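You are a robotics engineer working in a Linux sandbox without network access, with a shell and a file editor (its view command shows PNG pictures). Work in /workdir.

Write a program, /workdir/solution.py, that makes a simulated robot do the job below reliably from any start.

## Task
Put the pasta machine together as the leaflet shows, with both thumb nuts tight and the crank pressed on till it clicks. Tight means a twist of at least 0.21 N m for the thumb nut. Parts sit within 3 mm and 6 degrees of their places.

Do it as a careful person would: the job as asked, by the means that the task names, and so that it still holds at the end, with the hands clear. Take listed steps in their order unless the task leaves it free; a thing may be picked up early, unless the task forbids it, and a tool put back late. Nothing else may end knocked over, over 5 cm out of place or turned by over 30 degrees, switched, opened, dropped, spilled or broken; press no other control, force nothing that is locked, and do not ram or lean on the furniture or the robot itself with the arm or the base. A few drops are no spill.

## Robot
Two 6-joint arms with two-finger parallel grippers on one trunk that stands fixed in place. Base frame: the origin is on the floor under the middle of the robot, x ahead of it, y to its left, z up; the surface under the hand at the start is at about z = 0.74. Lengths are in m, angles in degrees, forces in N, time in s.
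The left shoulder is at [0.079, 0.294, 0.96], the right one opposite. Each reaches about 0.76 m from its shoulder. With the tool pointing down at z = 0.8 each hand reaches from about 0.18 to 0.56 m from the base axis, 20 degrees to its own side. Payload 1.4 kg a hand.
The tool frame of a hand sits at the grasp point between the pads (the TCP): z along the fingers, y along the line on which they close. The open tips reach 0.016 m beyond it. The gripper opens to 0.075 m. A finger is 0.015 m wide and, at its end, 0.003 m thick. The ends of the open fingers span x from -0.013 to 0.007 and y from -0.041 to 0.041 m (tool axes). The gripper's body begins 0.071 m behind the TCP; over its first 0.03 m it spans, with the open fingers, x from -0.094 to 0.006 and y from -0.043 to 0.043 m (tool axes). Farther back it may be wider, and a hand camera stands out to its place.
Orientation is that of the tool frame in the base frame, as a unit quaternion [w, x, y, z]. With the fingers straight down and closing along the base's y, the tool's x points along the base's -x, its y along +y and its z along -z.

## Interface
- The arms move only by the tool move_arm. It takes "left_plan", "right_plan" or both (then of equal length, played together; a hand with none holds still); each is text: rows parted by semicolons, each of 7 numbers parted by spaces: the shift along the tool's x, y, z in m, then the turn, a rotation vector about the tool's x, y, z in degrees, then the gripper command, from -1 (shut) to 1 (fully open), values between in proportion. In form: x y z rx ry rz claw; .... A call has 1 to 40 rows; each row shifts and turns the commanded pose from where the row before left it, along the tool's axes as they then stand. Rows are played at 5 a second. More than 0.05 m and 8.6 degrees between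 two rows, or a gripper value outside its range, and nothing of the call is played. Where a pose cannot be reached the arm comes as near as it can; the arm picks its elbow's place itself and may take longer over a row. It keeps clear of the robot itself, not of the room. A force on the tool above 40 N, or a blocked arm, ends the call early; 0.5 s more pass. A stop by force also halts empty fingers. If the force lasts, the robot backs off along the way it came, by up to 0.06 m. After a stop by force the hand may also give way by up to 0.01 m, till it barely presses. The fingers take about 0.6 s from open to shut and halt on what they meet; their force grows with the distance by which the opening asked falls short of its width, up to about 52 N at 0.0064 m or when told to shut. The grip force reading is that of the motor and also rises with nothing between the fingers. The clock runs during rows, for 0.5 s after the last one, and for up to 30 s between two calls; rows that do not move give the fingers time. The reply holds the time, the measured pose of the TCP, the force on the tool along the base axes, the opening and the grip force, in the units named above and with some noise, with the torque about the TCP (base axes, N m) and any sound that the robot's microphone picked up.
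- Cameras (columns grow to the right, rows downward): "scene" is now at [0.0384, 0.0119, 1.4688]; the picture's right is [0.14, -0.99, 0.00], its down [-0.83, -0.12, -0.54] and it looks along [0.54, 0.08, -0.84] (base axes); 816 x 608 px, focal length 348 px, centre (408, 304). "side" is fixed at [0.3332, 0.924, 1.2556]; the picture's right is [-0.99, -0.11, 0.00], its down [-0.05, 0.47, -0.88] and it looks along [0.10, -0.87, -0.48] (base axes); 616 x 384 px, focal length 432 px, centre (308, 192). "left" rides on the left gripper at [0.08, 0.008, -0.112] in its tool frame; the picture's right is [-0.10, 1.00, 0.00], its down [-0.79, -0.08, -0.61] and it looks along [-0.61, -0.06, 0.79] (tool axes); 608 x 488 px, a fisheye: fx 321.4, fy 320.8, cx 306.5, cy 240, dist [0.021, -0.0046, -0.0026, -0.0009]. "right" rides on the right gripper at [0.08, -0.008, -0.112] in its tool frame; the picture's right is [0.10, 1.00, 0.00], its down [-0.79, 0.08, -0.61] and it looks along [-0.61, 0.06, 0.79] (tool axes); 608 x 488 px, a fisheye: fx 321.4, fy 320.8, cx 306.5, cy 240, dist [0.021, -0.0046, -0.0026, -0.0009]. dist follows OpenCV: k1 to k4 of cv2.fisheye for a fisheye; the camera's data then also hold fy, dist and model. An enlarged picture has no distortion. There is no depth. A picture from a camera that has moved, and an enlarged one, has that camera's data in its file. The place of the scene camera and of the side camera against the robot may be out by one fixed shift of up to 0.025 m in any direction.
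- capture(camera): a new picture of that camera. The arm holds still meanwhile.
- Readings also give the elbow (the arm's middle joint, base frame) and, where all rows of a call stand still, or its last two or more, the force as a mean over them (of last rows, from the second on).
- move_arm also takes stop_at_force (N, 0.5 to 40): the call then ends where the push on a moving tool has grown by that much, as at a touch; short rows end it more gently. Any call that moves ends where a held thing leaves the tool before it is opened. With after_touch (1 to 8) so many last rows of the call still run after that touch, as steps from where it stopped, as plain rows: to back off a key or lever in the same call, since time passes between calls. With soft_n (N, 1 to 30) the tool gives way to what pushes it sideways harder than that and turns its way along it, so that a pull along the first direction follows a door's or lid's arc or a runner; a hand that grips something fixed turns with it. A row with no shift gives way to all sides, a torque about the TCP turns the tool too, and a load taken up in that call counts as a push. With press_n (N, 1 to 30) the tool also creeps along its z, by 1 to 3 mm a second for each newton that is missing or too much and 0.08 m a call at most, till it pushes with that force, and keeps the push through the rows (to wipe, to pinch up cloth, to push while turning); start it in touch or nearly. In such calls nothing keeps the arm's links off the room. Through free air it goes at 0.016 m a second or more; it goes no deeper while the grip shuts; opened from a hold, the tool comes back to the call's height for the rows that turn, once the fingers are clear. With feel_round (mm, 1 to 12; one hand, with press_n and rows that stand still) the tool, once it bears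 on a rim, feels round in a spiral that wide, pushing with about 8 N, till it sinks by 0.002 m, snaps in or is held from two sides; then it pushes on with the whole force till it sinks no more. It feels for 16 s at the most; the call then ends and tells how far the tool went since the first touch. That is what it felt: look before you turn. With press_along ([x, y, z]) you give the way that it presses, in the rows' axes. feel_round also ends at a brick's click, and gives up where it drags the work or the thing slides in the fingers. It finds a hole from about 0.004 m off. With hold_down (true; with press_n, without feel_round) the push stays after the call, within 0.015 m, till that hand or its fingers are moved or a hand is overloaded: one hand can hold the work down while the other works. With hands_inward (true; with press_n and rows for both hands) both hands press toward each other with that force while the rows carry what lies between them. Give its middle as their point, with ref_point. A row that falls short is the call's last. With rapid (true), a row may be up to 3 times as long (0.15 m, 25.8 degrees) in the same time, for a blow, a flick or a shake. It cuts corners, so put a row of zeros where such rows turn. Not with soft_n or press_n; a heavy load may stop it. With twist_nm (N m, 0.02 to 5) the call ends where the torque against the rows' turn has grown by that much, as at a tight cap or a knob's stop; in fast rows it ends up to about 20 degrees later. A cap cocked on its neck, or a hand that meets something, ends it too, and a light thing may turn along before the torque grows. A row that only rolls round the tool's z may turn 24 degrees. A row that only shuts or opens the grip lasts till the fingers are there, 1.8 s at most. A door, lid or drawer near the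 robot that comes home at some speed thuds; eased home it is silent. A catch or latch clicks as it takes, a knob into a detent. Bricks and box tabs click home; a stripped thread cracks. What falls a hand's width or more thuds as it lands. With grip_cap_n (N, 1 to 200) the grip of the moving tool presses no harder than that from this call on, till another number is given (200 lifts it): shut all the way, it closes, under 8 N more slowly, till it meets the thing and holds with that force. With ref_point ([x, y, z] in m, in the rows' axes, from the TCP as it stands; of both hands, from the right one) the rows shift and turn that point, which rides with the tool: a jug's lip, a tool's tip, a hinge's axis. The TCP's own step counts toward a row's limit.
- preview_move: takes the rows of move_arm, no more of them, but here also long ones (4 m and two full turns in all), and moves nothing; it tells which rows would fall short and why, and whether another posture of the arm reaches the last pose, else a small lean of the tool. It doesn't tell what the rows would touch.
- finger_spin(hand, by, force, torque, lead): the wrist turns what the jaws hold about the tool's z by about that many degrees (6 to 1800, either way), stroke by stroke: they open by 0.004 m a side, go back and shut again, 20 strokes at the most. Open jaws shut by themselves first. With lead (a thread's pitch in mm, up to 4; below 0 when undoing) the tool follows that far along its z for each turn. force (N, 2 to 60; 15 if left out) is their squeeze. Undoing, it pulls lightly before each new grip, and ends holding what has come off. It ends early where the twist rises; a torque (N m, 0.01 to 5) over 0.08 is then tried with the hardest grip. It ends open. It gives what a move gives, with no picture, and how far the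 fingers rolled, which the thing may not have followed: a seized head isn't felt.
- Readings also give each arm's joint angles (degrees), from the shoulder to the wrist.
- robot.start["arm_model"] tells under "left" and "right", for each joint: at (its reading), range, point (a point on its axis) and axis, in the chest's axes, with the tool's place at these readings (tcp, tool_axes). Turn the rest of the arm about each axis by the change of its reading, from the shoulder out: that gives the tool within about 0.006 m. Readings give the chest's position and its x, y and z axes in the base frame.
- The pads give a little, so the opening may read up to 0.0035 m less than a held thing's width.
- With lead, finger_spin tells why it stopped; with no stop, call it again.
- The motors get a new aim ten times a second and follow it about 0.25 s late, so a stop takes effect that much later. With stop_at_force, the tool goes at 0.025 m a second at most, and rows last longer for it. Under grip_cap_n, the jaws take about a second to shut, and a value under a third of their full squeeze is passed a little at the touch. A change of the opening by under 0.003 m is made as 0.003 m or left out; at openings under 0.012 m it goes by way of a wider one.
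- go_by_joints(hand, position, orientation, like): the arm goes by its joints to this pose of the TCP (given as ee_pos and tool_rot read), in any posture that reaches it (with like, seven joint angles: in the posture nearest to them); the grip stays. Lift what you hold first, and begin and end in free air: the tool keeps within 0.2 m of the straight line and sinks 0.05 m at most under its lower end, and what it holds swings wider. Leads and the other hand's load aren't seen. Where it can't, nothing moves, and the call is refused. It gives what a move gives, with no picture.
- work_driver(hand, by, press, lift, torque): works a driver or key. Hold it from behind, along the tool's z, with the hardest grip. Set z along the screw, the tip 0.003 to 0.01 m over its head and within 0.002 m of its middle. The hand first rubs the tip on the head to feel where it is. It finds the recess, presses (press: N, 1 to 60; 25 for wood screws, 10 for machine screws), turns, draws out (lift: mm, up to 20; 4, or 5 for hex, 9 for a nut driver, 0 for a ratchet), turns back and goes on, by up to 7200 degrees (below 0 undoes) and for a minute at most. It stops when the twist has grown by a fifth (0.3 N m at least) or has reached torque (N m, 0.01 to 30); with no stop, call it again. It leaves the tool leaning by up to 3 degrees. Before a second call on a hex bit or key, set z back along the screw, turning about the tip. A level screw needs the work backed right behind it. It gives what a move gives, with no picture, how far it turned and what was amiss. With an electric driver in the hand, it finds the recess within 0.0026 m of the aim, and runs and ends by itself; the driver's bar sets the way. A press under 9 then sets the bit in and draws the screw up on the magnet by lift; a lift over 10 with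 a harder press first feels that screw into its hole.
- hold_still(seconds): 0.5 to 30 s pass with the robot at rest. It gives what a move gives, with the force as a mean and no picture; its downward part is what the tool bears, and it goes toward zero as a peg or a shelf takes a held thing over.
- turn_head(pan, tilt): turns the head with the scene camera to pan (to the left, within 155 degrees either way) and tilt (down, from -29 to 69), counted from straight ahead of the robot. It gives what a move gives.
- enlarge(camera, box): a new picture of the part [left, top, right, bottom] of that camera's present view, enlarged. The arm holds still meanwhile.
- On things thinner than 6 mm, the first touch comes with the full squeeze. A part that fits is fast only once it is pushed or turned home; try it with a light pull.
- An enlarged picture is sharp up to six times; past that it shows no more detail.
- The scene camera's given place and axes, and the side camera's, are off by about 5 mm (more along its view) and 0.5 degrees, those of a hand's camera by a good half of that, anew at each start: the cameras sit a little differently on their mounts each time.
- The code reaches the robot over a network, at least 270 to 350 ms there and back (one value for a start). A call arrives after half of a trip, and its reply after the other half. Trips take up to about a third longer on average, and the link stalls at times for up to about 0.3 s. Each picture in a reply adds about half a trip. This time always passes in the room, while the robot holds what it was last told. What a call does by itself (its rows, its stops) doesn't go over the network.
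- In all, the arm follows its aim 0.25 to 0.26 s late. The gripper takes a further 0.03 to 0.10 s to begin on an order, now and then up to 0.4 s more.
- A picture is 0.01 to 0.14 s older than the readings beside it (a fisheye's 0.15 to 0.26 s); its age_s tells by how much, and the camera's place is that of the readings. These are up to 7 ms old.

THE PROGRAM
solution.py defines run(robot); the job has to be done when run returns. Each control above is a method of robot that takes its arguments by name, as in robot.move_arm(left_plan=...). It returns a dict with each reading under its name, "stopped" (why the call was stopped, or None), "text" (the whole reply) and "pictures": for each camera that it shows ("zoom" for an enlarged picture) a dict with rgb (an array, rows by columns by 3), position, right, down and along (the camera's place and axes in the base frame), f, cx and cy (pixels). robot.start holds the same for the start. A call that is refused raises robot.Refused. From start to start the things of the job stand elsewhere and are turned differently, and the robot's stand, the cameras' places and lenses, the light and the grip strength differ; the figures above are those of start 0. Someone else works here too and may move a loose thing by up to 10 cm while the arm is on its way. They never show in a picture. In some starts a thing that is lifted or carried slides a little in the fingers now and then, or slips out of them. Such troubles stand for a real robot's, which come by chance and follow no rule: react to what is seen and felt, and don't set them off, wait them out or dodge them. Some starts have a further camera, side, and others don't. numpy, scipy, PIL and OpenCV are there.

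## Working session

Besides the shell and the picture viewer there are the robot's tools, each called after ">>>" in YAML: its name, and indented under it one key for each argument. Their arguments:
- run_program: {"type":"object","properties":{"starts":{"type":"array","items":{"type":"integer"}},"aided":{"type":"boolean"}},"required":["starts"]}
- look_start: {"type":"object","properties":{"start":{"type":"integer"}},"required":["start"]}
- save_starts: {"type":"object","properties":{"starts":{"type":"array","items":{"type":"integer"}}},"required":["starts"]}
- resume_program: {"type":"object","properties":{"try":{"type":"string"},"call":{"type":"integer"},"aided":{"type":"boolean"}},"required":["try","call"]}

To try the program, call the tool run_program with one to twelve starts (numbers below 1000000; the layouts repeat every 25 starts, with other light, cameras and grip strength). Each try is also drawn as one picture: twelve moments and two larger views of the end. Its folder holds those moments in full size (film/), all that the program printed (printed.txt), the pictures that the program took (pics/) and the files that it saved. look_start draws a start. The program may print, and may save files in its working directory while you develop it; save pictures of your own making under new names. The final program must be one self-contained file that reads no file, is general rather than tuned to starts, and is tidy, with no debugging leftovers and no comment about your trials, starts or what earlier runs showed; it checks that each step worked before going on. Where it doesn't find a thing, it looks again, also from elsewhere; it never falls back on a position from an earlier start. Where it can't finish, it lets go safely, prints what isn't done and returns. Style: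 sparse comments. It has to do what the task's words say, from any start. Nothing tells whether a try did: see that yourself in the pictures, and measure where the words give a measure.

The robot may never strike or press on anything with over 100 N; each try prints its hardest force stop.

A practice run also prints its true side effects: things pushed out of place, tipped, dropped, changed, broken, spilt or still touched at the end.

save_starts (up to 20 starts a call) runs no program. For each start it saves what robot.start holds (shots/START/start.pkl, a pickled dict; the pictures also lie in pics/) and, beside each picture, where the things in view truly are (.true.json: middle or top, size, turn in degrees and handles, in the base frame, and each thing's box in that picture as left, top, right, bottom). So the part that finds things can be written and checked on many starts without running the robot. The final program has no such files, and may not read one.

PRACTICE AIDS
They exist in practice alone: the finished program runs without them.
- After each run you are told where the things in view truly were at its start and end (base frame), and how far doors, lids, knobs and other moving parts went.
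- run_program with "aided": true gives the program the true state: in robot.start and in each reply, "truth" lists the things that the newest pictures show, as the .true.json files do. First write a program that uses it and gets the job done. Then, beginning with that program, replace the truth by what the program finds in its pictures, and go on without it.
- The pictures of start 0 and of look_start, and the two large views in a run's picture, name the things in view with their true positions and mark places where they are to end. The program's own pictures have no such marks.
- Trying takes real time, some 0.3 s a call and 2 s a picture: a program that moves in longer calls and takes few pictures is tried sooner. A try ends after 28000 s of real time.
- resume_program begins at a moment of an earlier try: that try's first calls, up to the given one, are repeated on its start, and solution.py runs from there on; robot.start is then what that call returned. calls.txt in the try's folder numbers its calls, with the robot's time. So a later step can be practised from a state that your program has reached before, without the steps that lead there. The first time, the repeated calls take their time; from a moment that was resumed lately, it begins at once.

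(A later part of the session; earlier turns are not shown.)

```bash
cd /workdir; cat src/70_moves.py; cat src/20_vision.py
```

```text
# ---------------------------------------------------------------- getting about


def detours():
    """Changes to the joint angles at both ends of a way: first plain rises, then random swerves."""
    rise, random = np.array([0, -1, 0, 1, 0, 0]), np.random.default_rng(0)
    for heights in sorted(itertools.product((0, 4, 9, 15, 23, 33), repeat=2), key=lambda r: sum(r) + max(r) / 9):
        yield np.outer(heights, rise)
    for size in np.linspace(5, 30, 120):
        yield size * (random.random((2, 1)) * rise + 0.5 * random.normal(size=(2, 6)))


class Mover:
    """Both arms in the scene: free ways, parking, and calibration on the frame."""

    def __init__(self, robot):
        self.link, self.scene = Link(robot), Scene()
        self.arms = [Arm(self.link, "left"), Arm(self.link, "right")]
        self.pan = robot.start["head pan, tilt"][0]

    def surroundings(self, arm, place, others=(), **spacing):
        held = [arm.load.part] if arm.load else []
        return np.vstack([self.scene.points(place, *held, **spacing), gather(others, place, 0, 1.2), [(0, 0, 9)]])

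    def rooms(self, arm, path, points, openings=None):
        """How far the forearm, the hand and its load keep from things along a path."""
        tools, frames, tree, openings = arm.tool_at(path), arm.chain(path), cKDTree(points), openings or arm.openings()
        room = np.min([tree.query((frames[i] @ np.r_[centre, 1])[:, :3])[0] - r for i, centre, r in BULGES], 0)
        points = points[np.all(np.abs(points - tools[:, :3, 3].mean(0)) < np.ptp(tools[:, :3, 3], axis=0) + 0.25, axis=1)]
        room = np.minimum(room, clearance(tools, *openings, points))
        lowest = extremes(tools, openings[1])[..., 2].min(1)
        if arm.load:
            shape, poses = arm.load.part.kind.shape, tools @ arm.load.pose
            for i, M in enumerate(poses):
                near = points[np.linalg.norm(points - apply(M, shape.middle), axis=1) < shape.size / 2 + 0.03]
                room[i] = min(room[i], shape.distance(apply(inv(M), near)).min(initial=1))
                lowest[i] = min(lowest[i], apply(M, shape.skin(10 * MM))[:, 2].min())
        return np.minimum(room, lowest - MAT_Z)

    def leeway(self, arm, T, way, points, openings=None):
        """Postures along a straight way from a tool pose, as far as the arm reaches and comes no nearer to things."""
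        path, margins = arm.solve(np.array([shift(way * t) @ T for t in np.linspace(0, 1, int(norm(way) / 0.01) + 2)]))
        rooms = self.rooms(arm, path, points, openings)
        good = (margins > min(2, margins[0] - 0.3)) & (rooms > np.minimum(np.maximum.accumulate(rooms), 6 * MM) - 2.5 * MM)
        count = max(np.cumprod(good & (margins > 0.6)).sum(), 1)
        return path[:count], rooms[:count]

    def backed(self, arm, T, way, opening):
        """The posture for a tool pose that is moved along a way as far as may be."""
        arm.joints(T)
        return self.leeway(arm, T, way, self.surroundings(arm, T[:3, 3]), [opening] * 2)[0][-1]

    def withdraw(self, arm, way, within=8 * MM):
        path = self.leeway(arm, arm.pose, way, self.surroundings(arm, arm.pose[:3, 3]), [arm.opening] * 2)[0]
        arm.run(path[1:] if len(path) > 1 else [arm.q], within)

    def way_out(self, arm, q, wanted, others):
        """A straight way from a posture to where the hand has room, and the room at both its ends."""
        T = arm.tool_at(q)
        points = self.surroundings(arm, T[:3, 3], others, far=0.45)
        best, rooms = q[None], self.rooms(arm, q[None], points)
        sideways = spin(2, np.arange(0, 360, 45))[:, :3, 0]
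        for way in unit([Z, -T[:3, 2], Z - T[:3, 2], *(sideways + 1.5 * Z), *(sideways + 0.2 * Z)]):
            if rooms[-1] > wanted - 3 * MM:
                break
            path, found = self.leeway(arm, T, 0.12 * way, points)
            end = np.minimum(found, wanted).argmax() + 1
            if found[end - 1] > rooms[-1] + 2 * MM:
                best, rooms = path[:end], found[:end]
        return best, rooms[0], rooms[-1]

    def move(self, arm, goal, within, others=()):
        """Goes by joints: straight out of and into tight places, and raised as far as it takes to pass over things."""
        wanted, best = 0.024 if arm.calibrated else 0.028, (-np.inf, None)
        (out, _, leaving), (back, there, arriving) = (self.way_out(arm, q, wanted, others) for q in (arm.q, goal))
        if there < 0:
            raise Trouble(f"no room for the {arm.name} arm")
        ends, points = np.array([out[-1], back[-1]]), self.surroundings(arm, arm.base, others, near=0, far=1.2)
        for number, changes in enumerate(detours()):
            swerves = [np.clip(q + change, arm.low + 3, arm.high - 3) for q, change in zip(ends, changes) if change.any()]
            knots = np.array([ends[0], *swerves, ends[1]])
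            if arm.margin(knots).min() < min(1, *arm.margin(ends)):
                continue
            path = np.vstack([np.linspace(a, b, int(np.abs((b - a) * [3, 3, 2, 1.2, 1, 1]).max() / 6) + 2)[1:]
                              for a, b in zip(knots, knots[1:])])
            offs = np.linalg.norm(arm.tool_at(path)[:, None, :3, 3] - arm.tool_at(ends)[:, :3, 3], axis=2)
            needed = np.minimum(wanted, (np.array([leaving, arriving]) - 3 * MM + 0.15 * offs).min(1))
            spare = (self.rooms(arm, path, points) - needed).min()
            best = max(best, (spare, swerves), key=lambda entry: entry[0])
            if best[0] > (0 if number < 35 else -3 * MM):
                break
        note("way", arm.name, len(out), leaving / MM, len(back), there / MM, arriving / MM, best[0] / MM, len(best[1]))  #dev
        if best[0] < -0.01:
            raise Trouble(f"no free way for the {arm.name} arm")
        corners = [*out[1:][-1:], *(q for knot in best[1] for q in (knot, knot))]
        arm.run([*out[1:], *corners, back[-1]], within if len(back) == 1 else max(within, 6 * MM))
        if len(back) > 1:
            arm.run(back[-2::-1], within)

    def travel(self, arm, goal, within=6 * MM):
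        for other in self.arms:
            if other is not arm:
                self.park(other)
        self.move(arm, goal, within)

    def park(self, arm, bearing=95, fold=(0, 12, 76)):
        goal = np.clip([self.pan + (bearing if arm.name == "left" else -bearing), *fold, 0, 0], arm.low + 6, arm.high - 6)
        if np.abs(goal - arm.q).max() > 8:
            self.move(arm, goal, 0.03)

    def overview(self, take):
        """A picture from the head, and the arms in it; an arm that hides the mats is moved and painted out."""
        for arm in self.arms:
            self.park(arm)
        picture, shown = take(), []
        view = View(picture)
        centre = np.mean(self.scene.mats, 0)[:3, 3] if self.scene.mats else view.on_plane(view.centre, MAT_Z)[0]
        grid = np.stack(np.meshgrid(np.linspace(-0.17, 0.17, 12), np.linspace(-0.46, 0.46, 30), [0]), -1).reshape(-1, 3)
        eye = view.pose[:3, 3]
        rays = unit(centre + apply(turn(Z, self.pan), grid) - eye)
        for arm in self.arms:
            if np.mean(trace(arm.bodies(), eye, rays)[3] >= 0) < 0.08:
                shown += arm.bodies()
                continue
            hidden = covered(view, arm.bodies()) > 0
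            self.park(arm, -60, (27, -25, 72))
            second = take()["rgb"]
            hidden &= covered(view, arm.bodies()) == 0
            gain = np.median(((picture["rgb"][::8, ::8] + 1.0) / (second[::8, ::8] + 1.0)).reshape(-1, 3), 0)
            picture = {**picture, "rgb": np.where(hidden[..., None], np.uint8(np.clip(second * gain, 0, 255)), picture["rgb"])}
        return picture, shown

    def survey(self):
        if self.scene.frame is None:
            self.find_bench()
        corners = np.c_[np.tile(self.scene.region, (2, 1)), np.repeat([TABLE_Z, TABLE_Z + 0.1], 4)]
        picture, arms = self.overview(lambda: stitch(self.link, corners))
        self.scene.read(View(picture, self.scene.white), arms)

    def locate_frame(self):
        scene = self.scene
        for arm in self.arms:
            self.park(arm)
        view = View(self.link.picture("scene"), scene.white).placed(scene.eye)
        pixels = view.pixels(padded(FRAME, scene.frame, 0.06))
        box = np.clip([*pixels.min(0), *pixels.max(0)], 0, np.tile(view.image.shape[1::-1], 2))
        view = View(self.link.picture("scene", box), scene.white).placed(scene.eye)
        scene.sight_frame(view)
        show("located", view, [(FRAME, scene.frame)], [], scene.frame[:2, 3] / MM, heading(scene.frame[:3, 0]))  #dev

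    def find_bench(self):
        first, tilt = self.link.reading["head pan, tilt"]
        for pan in (0, 0, -20, 20, -45, 45):
            if pan:
                self.link.call("turn_head", pan=first + pan, tilt=tilt)
            self.pan, self.scene = first + pan, Scene()
            if self.scene.find_bench(self.overview(lambda: self.link.picture("scene"))[0]):
                self.pan = heading(self.scene.bench[:3, 0])
                return
        raise Trouble("the frame and the mats were not found")

    def views(self, arm, middle, count):
        """Postures, as unlike each other as may be, from which the hand's camera sees a point."""
        random, n = np.random.default_rng(len(self.scene.failures + self.scene.phantoms)), 6000
        toward = unit(np.c_[random.uniform(-1.3, 1.3, (n, 2)), -np.ones(n)])
        distances = random.uniform(0.23, 0.42, n)
        right = unit(np.cross(random.normal(size=(n, 3)), toward))
        cameras = np.tile(np.eye(4), (n, 1, 1))
        cameras[:, :3] = np.stack([right, np.cross(toward, right), toward, middle - toward * distances[:, None]], -1)
        tools = cameras @ spin(0, random.uniform(-28, -12, n)) @ spin(1, random.uniform(-15, 15, n)) @ inv(arm.mount)
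        q, margins = arm.solve(tools)
        good = (margins > 12) & (extremes(tools, FULL_GAP)[..., 2].min(1) > TABLE_Z + 0.21) & (lean_of(tools) < 60)
        good[good] = clearance(tools[good], FULL_GAP, FULL_GAP, gather(self.scene.fixtures, middle, 0, 0.6)) > 0.025
        q, chosen = q[good], []
        near = np.exp(-8 * distances[good])
        for _ in range(min(count, len(q))):
            apart = [np.linalg.norm((q - other) * [2, 1.5, 1.5, 1, 1.3, 0.6], axis=1) for other in chosen]
            chosen.append(q[np.argmax(near * (np.min(apart, 0) if apart else 1 / (9 + lean_of(tools[good]))))])
        return chosen[:1] + sorted(chosen[1:], key=lambda q: q[5])

    def vantage(self, points, needs):
        """Takes a hand to where its camera best sees some points; gives the arm, and which of them it sees."""
        middle = np.average(points, 0, needs)
        for arm in sorted(self.arms, key=lambda arm: norm(arm.base - middle)):
            postures = self.views(arm, middle, 12)
            if postures:
                seen = [in_sight(self.scene.bodies(), arm.camera_at(q)[:3, 3], points) for q in postures]
                best = int(np.argmax(seen @ needs * np.r_[1.1, np.ones(len(seen) - 1)]))
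                arm.claw = 1.0
                self.travel(arm, postures[best], 0.02)
                return arm, seen[best]
        return None, np.ones(len(points), bool)

    def sight(self, arm, view, hand, reach):
        """The frame's pose as a picture from the hand shows it."""
        scene = self.scene
        others = [hand, *(part.body for part in scene.parts if norm(part.middle - scene.frame[:3, 3]) < 0.3)]
        spread = np.repeat([reach / MM, reach / MM / 5], 3)
        found = refine(view, FRAME, scene.frame, spread, others, reach, max(reach / 9, 1.5 * MM))
        return fit(view, FRAME, found.pose, spread, others, MM, anchor=scene.frame) if reach > 0.012 else found

    def calibrate(self, arm):
        scene, sights, arm.errors = self.scene, [], np.zeros(15)
        arm.tints = arm.tints or [scene.white / scene.white[1]]
        for q in self.views(arm, apply(scene.frame, FRAME.middle), 8):
            self.travel(arm, q, 0.02)
            self.link.call("hold_still", seconds=0.5)
            view, hand = arm.look(apply(scene.frame, FRAME.corners))
            found = self.sight(arm, view, hand, 0.045 if len(sights) < 4 else 0.015)
            show("cal", view, [(FRAME, found.pose)], [hand], found.support, gap(found.pose, scene.frame))  #dev
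            if found.support > 0.4:
                sights.append((arm.q, inv(view.pose) @ found.pose))
                misses = arm.calibrate(sights, FRAME, scene.frame)
        arm.calibrated = len(sights) >= 5 and np.median(np.linalg.norm(misses, axis=1)) < 4
        note("calibrated", arm.name, len(sights), arm.errors[:3] / MM, arm.errors[3:9], arm.errors[9:] / MM, sights and np.linalg.norm(misses, axis=1))  #dev
        if not arm.calibrated:
            scene.failures.append(arm.pose)
            raise Trouble(f"the {arm.name} hand's camera does not agree with the head's")

    def balance(self, arm, view, others):
        """Sets a picture's white by the mats in it, and keeps their tint for the hand's other pictures."""
        size = view.image.shape[1::-1]
        pixels = np.stack(np.meshgrid(*(np.linspace(8, n - 8, 24) for n in size)), -1).reshape(-1, 2)
        seen = view.shows(pixels) & (self.scene.floor(view.on_plane(pixels, MAT_Z), 0.012) > TABLE_Z)
        seen &= trace(others, view.pose[:3, 3], view.rays(pixels))[3] < 0
        if seen.sum() > 100:
            view.white = np.median(view.colours(pixels[seen]), 0) + 1
            arm.tints.append(view.white / view.white[1])
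# ---------------------------------------------------------------- pictures

COLOURED, SHINY = (RED, BRASS, BLACK, STEEL), (BRASS, BLACK, STEEL)


def likeness(colours, material, glare=False):
    """How well colours, taken relative to that of the mats, suit a material."""
    red, green, blue = np.moveaxis(np.log(colours + 0.05), -1, 0)
    pink, warm = red + blue - 2 * green, red - blue
    if material == RED:
        return ramp(pink, 0.3, 0.6) * ramp(warm, 0.1, 0.4)
    if material == BRASS:
        return ramp(-pink, 0.05, 0.3) * ramp(warm, 0.15, 0.4)
    if material == BLACK:
        return ramp(-green, 0.4, 0.9) * ramp(-warm, -0.6, -0.3)
    if material == WOOD:
        return ramp(green + glare * warm, 0.15, 0.45) * ramp(warm, 0.15, 0.35) * ramp(-np.abs(pink + 0.08), -0.3, -0.15)
    if material == CREAM:
        tint = ramp(warm + 0.07 * ramp(green, 0.3, 0.5), -0.02, 0.08) * ramp(-warm, -0.46, -0.36)
        return tint * ramp(-np.abs(pink - 0.01), -0.16, -0.08) * ramp(green, -0.5, 0.7)
    if material == MAT:
        return ramp(green - red, -0.16, -0.06) * ramp(-np.abs(blue - green), -0.25, -0.12) * ramp(-np.abs(green), -0.8, -0.4)
    if material == WHITE:
        return ramp(green, 0.15, 0.45) * ramp(-np.abs(warm - 0.1), -0.45, -0.25)
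    if material == CLOTH:
        return ramp(-warm, 0.3, 0.5)
    return ramp(pink + 0.05 * ramp(green, 0.3, 0.6), 0.02, 0.1) * ramp(-pink, -0.42, -0.34) * ramp(-np.abs(warm - 0.03), -0.35, -0.2)


class View:
    """One picture with its lens; pose has the columns right, down, along and position."""

    def __init__(self, picture, white=np.ones(3), glare=False):
        self.image = cv2.GaussianBlur(picture["rgb"].astype(np.float32), (0, 0), 0.7)
        self.focal = np.array([picture["f"], picture.get("fy", picture["f"])])
        self.centre = np.array([picture["cx"], picture["cy"]]) - 0.5
        self.dist = picture["dist"] if picture.get("model") == "fisheye" else None
        u, _, vt = np.linalg.svd(np.c_[picture["right"], picture["down"], picture["along"]])
        self.pose = pose(u @ vt, picture["position"])
        self.white, self.glare = np.float32(white), glare
        self.noise = 1.5 + 1.5 * float(np.median(np.abs(np.diff(self.image[::4], axis=1)).sum(2)))
        self.cache = {}

    def placed(self, M):
        view = copy.copy(self)
        view.pose = M
        return view

    def halved(self, times):
        if times <= 0:
            return self
        if "half" not in self.cache:
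            view = self.cache["half"] = copy.copy(self)
            view.image, view.focal, view.centre = cv2.pyrDown(self.image), self.focal / 2, self.centre / 2
            view.cache = {}
        return self.cache["half"].placed(self.pose).halved(times - 1)

    def cropped(self, pixel, half):
        view = copy.copy(self)
        left, top = np.clip(pixel - half, 0, np.array(self.image.shape[1::-1]) - 32).astype(int)
        right, bottom = np.maximum(pixel + half, 32).astype(int)
        view.image = self.image[top:bottom, left:right].copy()
        view.centre, view.cache = self.centre - (left, top), {}
        return view

    def scale(self, point):
        return self.focal[0] / max(norm(point - self.pose[:3, 3]), 0.08)

    def bend(self, t):
        return t * np.polyval([*self.dist[::-1], 1], t * t)

    def project(self, points):
        if self.dist is None:
            return points[:, :2] / np.maximum(points[:, 2:], 1e-4) * self.focal + self.centre
        r = np.hypot(points[:, 0], points[:, 1]) + 1e-12
        t = np.minimum(np.arctan2(r, points[:, 2]), 1.4)
        return points[:, :2] * (self.bend(t) / r)[:, None] * self.focal + self.centre

    def pixels(self, points):
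        return self.project((np.atleast_2d(points) - self.pose[:3, 3]) @ self.pose[:3, :3])

    def rays(self, pixels):
        p = (np.atleast_2d(pixels) - self.centre) / self.focal
        if self.dist is None:
            return unit(np.c_[p, np.ones(len(p))]) @ self.pose[:3, :3].T
        grid = np.linspace(0, 1.4, 400)
        t = np.interp(np.hypot(p[:, 0], p[:, 1]), self.bend(grid), grid)
        return np.c_[unit(p) * np.sin(t)[:, None], np.cos(t)] @ self.pose[:3, :3].T

    def on_plane(self, pixels, z):
        rays = self.rays(pixels)
        return self.pose[:3, 3] + rays * ((z - self.pose[2, 3]) / np.minimum(rays[:, 2:], -0.01))

    def shows(self, pixels, margin=3):
        ok = np.all((pixels > margin) & (pixels < np.array(self.image.shape[1::-1]) - 1 - margin), axis=-1)
        return ok & (np.linalg.norm((pixels - self.centre) / self.focal, axis=-1) < (9 if self.dist is None else 1.03))

    def colours(self, pixels):
        maps = pixels.reshape(len(pixels), -1, 2).astype(np.float32)
        found = cv2.remap(self.image, maps, None, cv2.INTER_LINEAR, borderMode=cv2.BORDER_REPLICATE)
        return found.reshape(*pixels.shape[:-1], 3)

    def like(self, material):
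        if material not in self.cache:
            self.cache[material] = likeness(self.image / self.white, material, self.glare)
        return self.cache[material]

    def ridges(self):
        """How much of an edge there is near each pixel, for eight directions of its normal."""
        if "ridges" not in self.cache:
            gx, gy = (cv2.Sobel(self.image, cv2.CV_32F, a, 1 - a, scale=0.25) for a in (1, 0))
            xx, yy, xy = ((a * b).sum(2) for a, b in ((gx, gx), (gy, gy), (gx, gy)))
            layers = []
            for phi in np.arange(8) * np.pi / 4:
                lead = np.maximum((xx - yy) * np.float32(np.cos(phi)) + xy * np.float32(2 * np.sin(phi)), 0)
                layer = (lead / (xx + yy + 1e-3)) ** 2 * lead / (lead + np.float32((4 * self.noise) ** 2))
                layers.append((layer + cv2.dilate(layer, np.ones((3, 3), np.uint8))) / 2)
            self.cache["ridges"] = np.array(layers)
        return self.cache["ridges"]


def trace(bodies, eye, rays):
    """What rays meet first among bodies, each given as (shape, pose)."""
    depth, normal = np.full(len(rays), np.inf), np.zeros_like(rays)
    material, owner = np.full(len(rays), OTHER), np.full(len(rays), -1)
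    for index, (shape, M) in enumerate(bodies):
        t, n, m = shape.cast(apply(inv(M), eye), rays @ M[:3, :3])
        nearer = t < depth
        depth[nearer], normal[nearer], material[nearer], owner[nearer] = t[nearer], n[nearer], m[nearer], index
    return depth, normal, material, owner


Outline = namedtuple("Outline", "points pixels normals materials weights")


def outline(view, shape, M, others=(), step=5):
    """The visible edges of a shape at pose M, with the material on either side of each."""
    eye, scale = view.pose[:3, 3], view.scale(apply(M, shape.middle))
    points, tangents = shape.edges(apply(inv(M), eye), np.clip(step / scale, shape.size / 70, shape.size / 12))
    seen = apply(M, points)
    pixels = view.pixels(seen)
    along = view.pixels(apply(M, points + 1e-4 * tangents)) - pixels
    length = np.linalg.norm(along, axis=1) / (1e-4 * scale)
    keep = view.shows(pixels) & (length > 0.2)
    points, pixels, distance = points[keep], pixels[keep], np.linalg.norm(seen[keep] - eye, axis=1)
    normals = unit(along[keep] @ [[0, 1], [-1, 0]])
    reach = normals * ((0.6 * MM + shape.size / 300) * view.focal[0] / distance)[:, None]
    found = trace([(shape, M), *others], eye, view.rays(np.vstack([pixels - reach, pixels + reach])))
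    depth, normal, material, owner = (a.reshape(2, len(points), *a.shape[1:]) for a in found)
    behind = np.minimum(depth - distance, 1)
    own = (owner == 0) & (np.abs(behind) < 7 * MM)
    contrast = material[0] != material[1]
    crease = (np.abs((normal[0] * normal[1]).sum(1)) < 0.8) | (np.abs(behind[0] - behind[1]) > 7 * MM)
    weights = np.minimum(length[keep], 1) * np.where(contrast, 1, np.where(material[0] == BLACK, 0.15 + 0.25 * view.glare, 0.5))
    keep = own.any(0) & (own | (behind > -2 * MM)).all(0) & (contrast | crease)
    return Outline(points[keep], pixels[keep], normals[keep], material.T[keep], weights[keep])


# ---------------------------------------------------------------- fitting shapes to pictures

def peaks(profiles):
    a, b, c = profiles[:, :-2], profiles[:, 1:-1], profiles[:, 2:]
    peak = (b > a) & (b >= c)
    return peak, np.where(peak, 0.5 * (a - c) / np.minimum(a - 2 * b + c, -1e-6), 0)


def sides(line):
    """For each telling material, the outline points that border it, and on which side it lies."""
    for material in COLOURED:
        sign = np.diff((line.materials == material).astype(int), axis=1)[:, 0]
        rows = np.flatnonzero(sign * (line.materials.min(1) == material))
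        if len(rows):
            yield material, rows, sign[rows]


def edge_candidates(view, line, reach):
    """Offsets along each outline point's normal at which an edge lies, and how well each suits."""
    steps = np.arange(-reach - 3, reach + 4)
    pixels = line.pixels[:, None] + steps[None, :, None] * line.normals[:, None]
    aside = 1.5 * (line.normals @ [[0, -1], [1, 0]])[:, None]
    left, middle, right = (view.colours(pixels + k * aside) for k in (-1, 0, 1))
    colours = (left + middle + right) / 3
    slope = np.linalg.norm(colours[:, 3:-1] - colours[:, 1:-3], axis=2)
    across = np.linalg.norm(right - left, axis=2)[:, 3:-3] / 1.5
    peak, offsets = peaks(slope)
    power = slope[:, 1:-1] ** 2
    faintest = 3 * view.noise * np.clip(colours[:, 3:-3].mean(2) / 90, 0.45, 1)
    suits = peak * power / (power + faintest ** 2) * (power / (power + across ** 2 + 1e-6)) ** 2
    for material, rows, sign in sides(line):
        like = likeness(colours[rows] / view.white, material)
        rise = sign[:, None] * (like[:, 4:] + like[:, 3:-1] - like[:, 1:-3] - like[:, :-4]) / 2
        peak, finer = peaks(rise)
        rise = rise[:, 1:-1]
        untinted = 0.7 if view.glare and material in SHINY else 0.35
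        plain, tinted = suits[rows] * np.clip(untinted + 0.9 * rise, 0.1, 1), 0.7 * peak * np.maximum(rise, 0) ** 2
        tinted *= cv2.dilate(plain, np.ones((1, 5), np.uint8)) < 0.6
        suits[rows], offsets[rows] = np.maximum(plain, tinted), np.where(tinted > plain, finer, offsets[rows])
    return steps[3:-3] + offsets, suits


def nudged(M, middle, step):
    centre, R = apply(M, middle), expm(step[3:])
    return pose(R, centre + step[:3] - R @ centre) @ M


Fit = namedtuple("Fit", "pose support length all_round")


def fit(view, shape, M, spread, others=(), blur=2 * MM, finest=0.2 * MM, anchor=None):
    """Draws a shape onto the picture's edges; spread (3 x mm, 3 x degrees) says how far it may lie from anchor."""
    anchor = M if anchor is None else anchor
    prior = np.diag((np.array(spread) * ([MM] * 3 + [np.pi / 180] * 3)) ** -2.0)
    scale = view.scale(apply(M, shape.middle))
    finest = max(finest, shape.roughness, 0.9 / scale)
    stages = np.geomspace(max(blur, finest), finest, 2 + int(1.5 * np.log2(max(blur / finest, 1))))
    for width in stages:
        level = max(0, int(np.log2(width * scale / 1.2)))
        small, sigma = view.halved(level), width * scale / 2 ** level
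        line = outline(small, shape, M, others)
        if len(line.points) < 8:
            return Fit(M, 0.0, 0.0, 0.0)
        offsets, suits = edge_candidates(small, line, int(3 * sigma) + 2)
        J = np.stack([((small.pixels(apply(nudged(M, shape.middle, 1e-5 * e), line.points)) - line.pixels)
                       * line.normals).sum(1) / 1e-5 for e in np.eye(6)], 1)
        away = np.r_[apply(M, shape.middle) - apply(anchor, shape.middle), logm(M @ inv(anchor))]
        step = np.zeros(6)
        for _ in range(6):
            shares = suits * np.exp(-0.5 * ((offsets - (J @ step)[:, None]) / sigma) ** 2)
            total = shares.sum(1)
            weights = 0.3 * line.weights * total / (total + 0.15) / sigma ** 2
            information = J.T @ (J * weights[:, None])
            aims = (shares * offsets).sum(1) / (total + 1e-9)
            step = np.linalg.solve(information + prior, J.T @ (weights * aims) - prior @ away)
        M = nudged(M, shape.middle, step)
    evened = line.weights / ((line.normals @ line.normals.T) ** 8 @ line.weights)
    support, all_round = (float(np.average(shares.max(1), weights=weights)) for weights in (line.weights, evened))
    return Fit(M, support, line.weights.sum(), all_round)


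def slide(view, shape, M, reach, others=(), grain=None):
    """The best place for a shape within reach of M, by shifts in the picture alone, and its score."""
    centre = apply(M, shape.middle)
    small = view.halved(int(round(np.log2((grain or min(shape.size / 45, shape.girth / 12)) * view.scale(centre)))))
    line = outline(small, shape, M, others, step=2.5)
    if len(line.points) < 8:
        return M, 0.0
    n = int(reach * small.scale(centre)) + 1
    moves = np.mgrid[-n:n + 1, -n:n + 1].reshape(2, -1).T
    moves = moves[np.hypot(*moves.T) <= n]
    height, width = small.image.shape[:2]

    def under(layer, pixels, first=0):
        x, y = np.round(pixels).astype(np.int32).T
        index = (first * height + y) * width + x
        return layer.take(index[None] + (moves[:, 1] * width + moves[:, 0])[:, None], mode="clip")

    bins = np.round(np.arctan2(line.normals[:, 1], line.normals[:, 0]) * 8 / np.pi).astype(np.int32) % 8
    suits = under(small.ridges(), line.pixels, bins)
    for material, rows, sign in sides(line):
        inward = 1.4 * sign[:, None] * line.normals[rows]
        rise = np.subtract(*(under(small.like(material), line.pixels[rows] + k * inward) for k in (1, -1)))
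        suits[:, rows] = np.maximum(suits[:, rows] * np.clip(0.35 + 0.9 * rise, 0.1, 1), 0.8 * rise)
    scores = suits @ line.weights / line.weights.sum()
    ray = small.rays(small.pixels(centre) + moves[scores.argmax()])[0]
    eye = view.pose[:3, 3]
    return shift(eye + ray * norm(centre - eye) - centre) @ M, float(scores.max())


def refine(view, shape, M, spread, others=(), reach=8 * MM, blur=1.5 * MM, enough=0.0):
    """Fits a shape from where it is expected and from nearby; until the support is enough, from more starts."""
    random, scale = np.random.default_rng(1), np.array(spread) * ([MM] * 3 + [np.pi / 180] * 3)

    def worth(found):
        away = np.r_[apply(found.pose, shape.middle) - apply(M, shape.middle), logm(found.pose @ inv(M))]
        return (found.support - 0.2) * found.length / np.sqrt(usual) - 0.03 * min(norm(away / scale), 7) ** 2

    fits = [fit(view, shape, start, spread, others, blur, anchor=M) for start in (M, slide(view, shape, M, reach, others)[0])]
    usual = max(8, *(found.length for found in fits))
    best = max(fits, key=worth)
    for i in range(36):
        if best.support >= enough:
            break
        start = nudged((M, best.pose)[i % 2], shape.middle, scale * random.normal(size=6))
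        start = slide(view, shape, start, reach, others)[0]
        best = max(best, fit(view, shape, start, spread, others, 2 * blur, anchor=M), key=worth)
    return best
```

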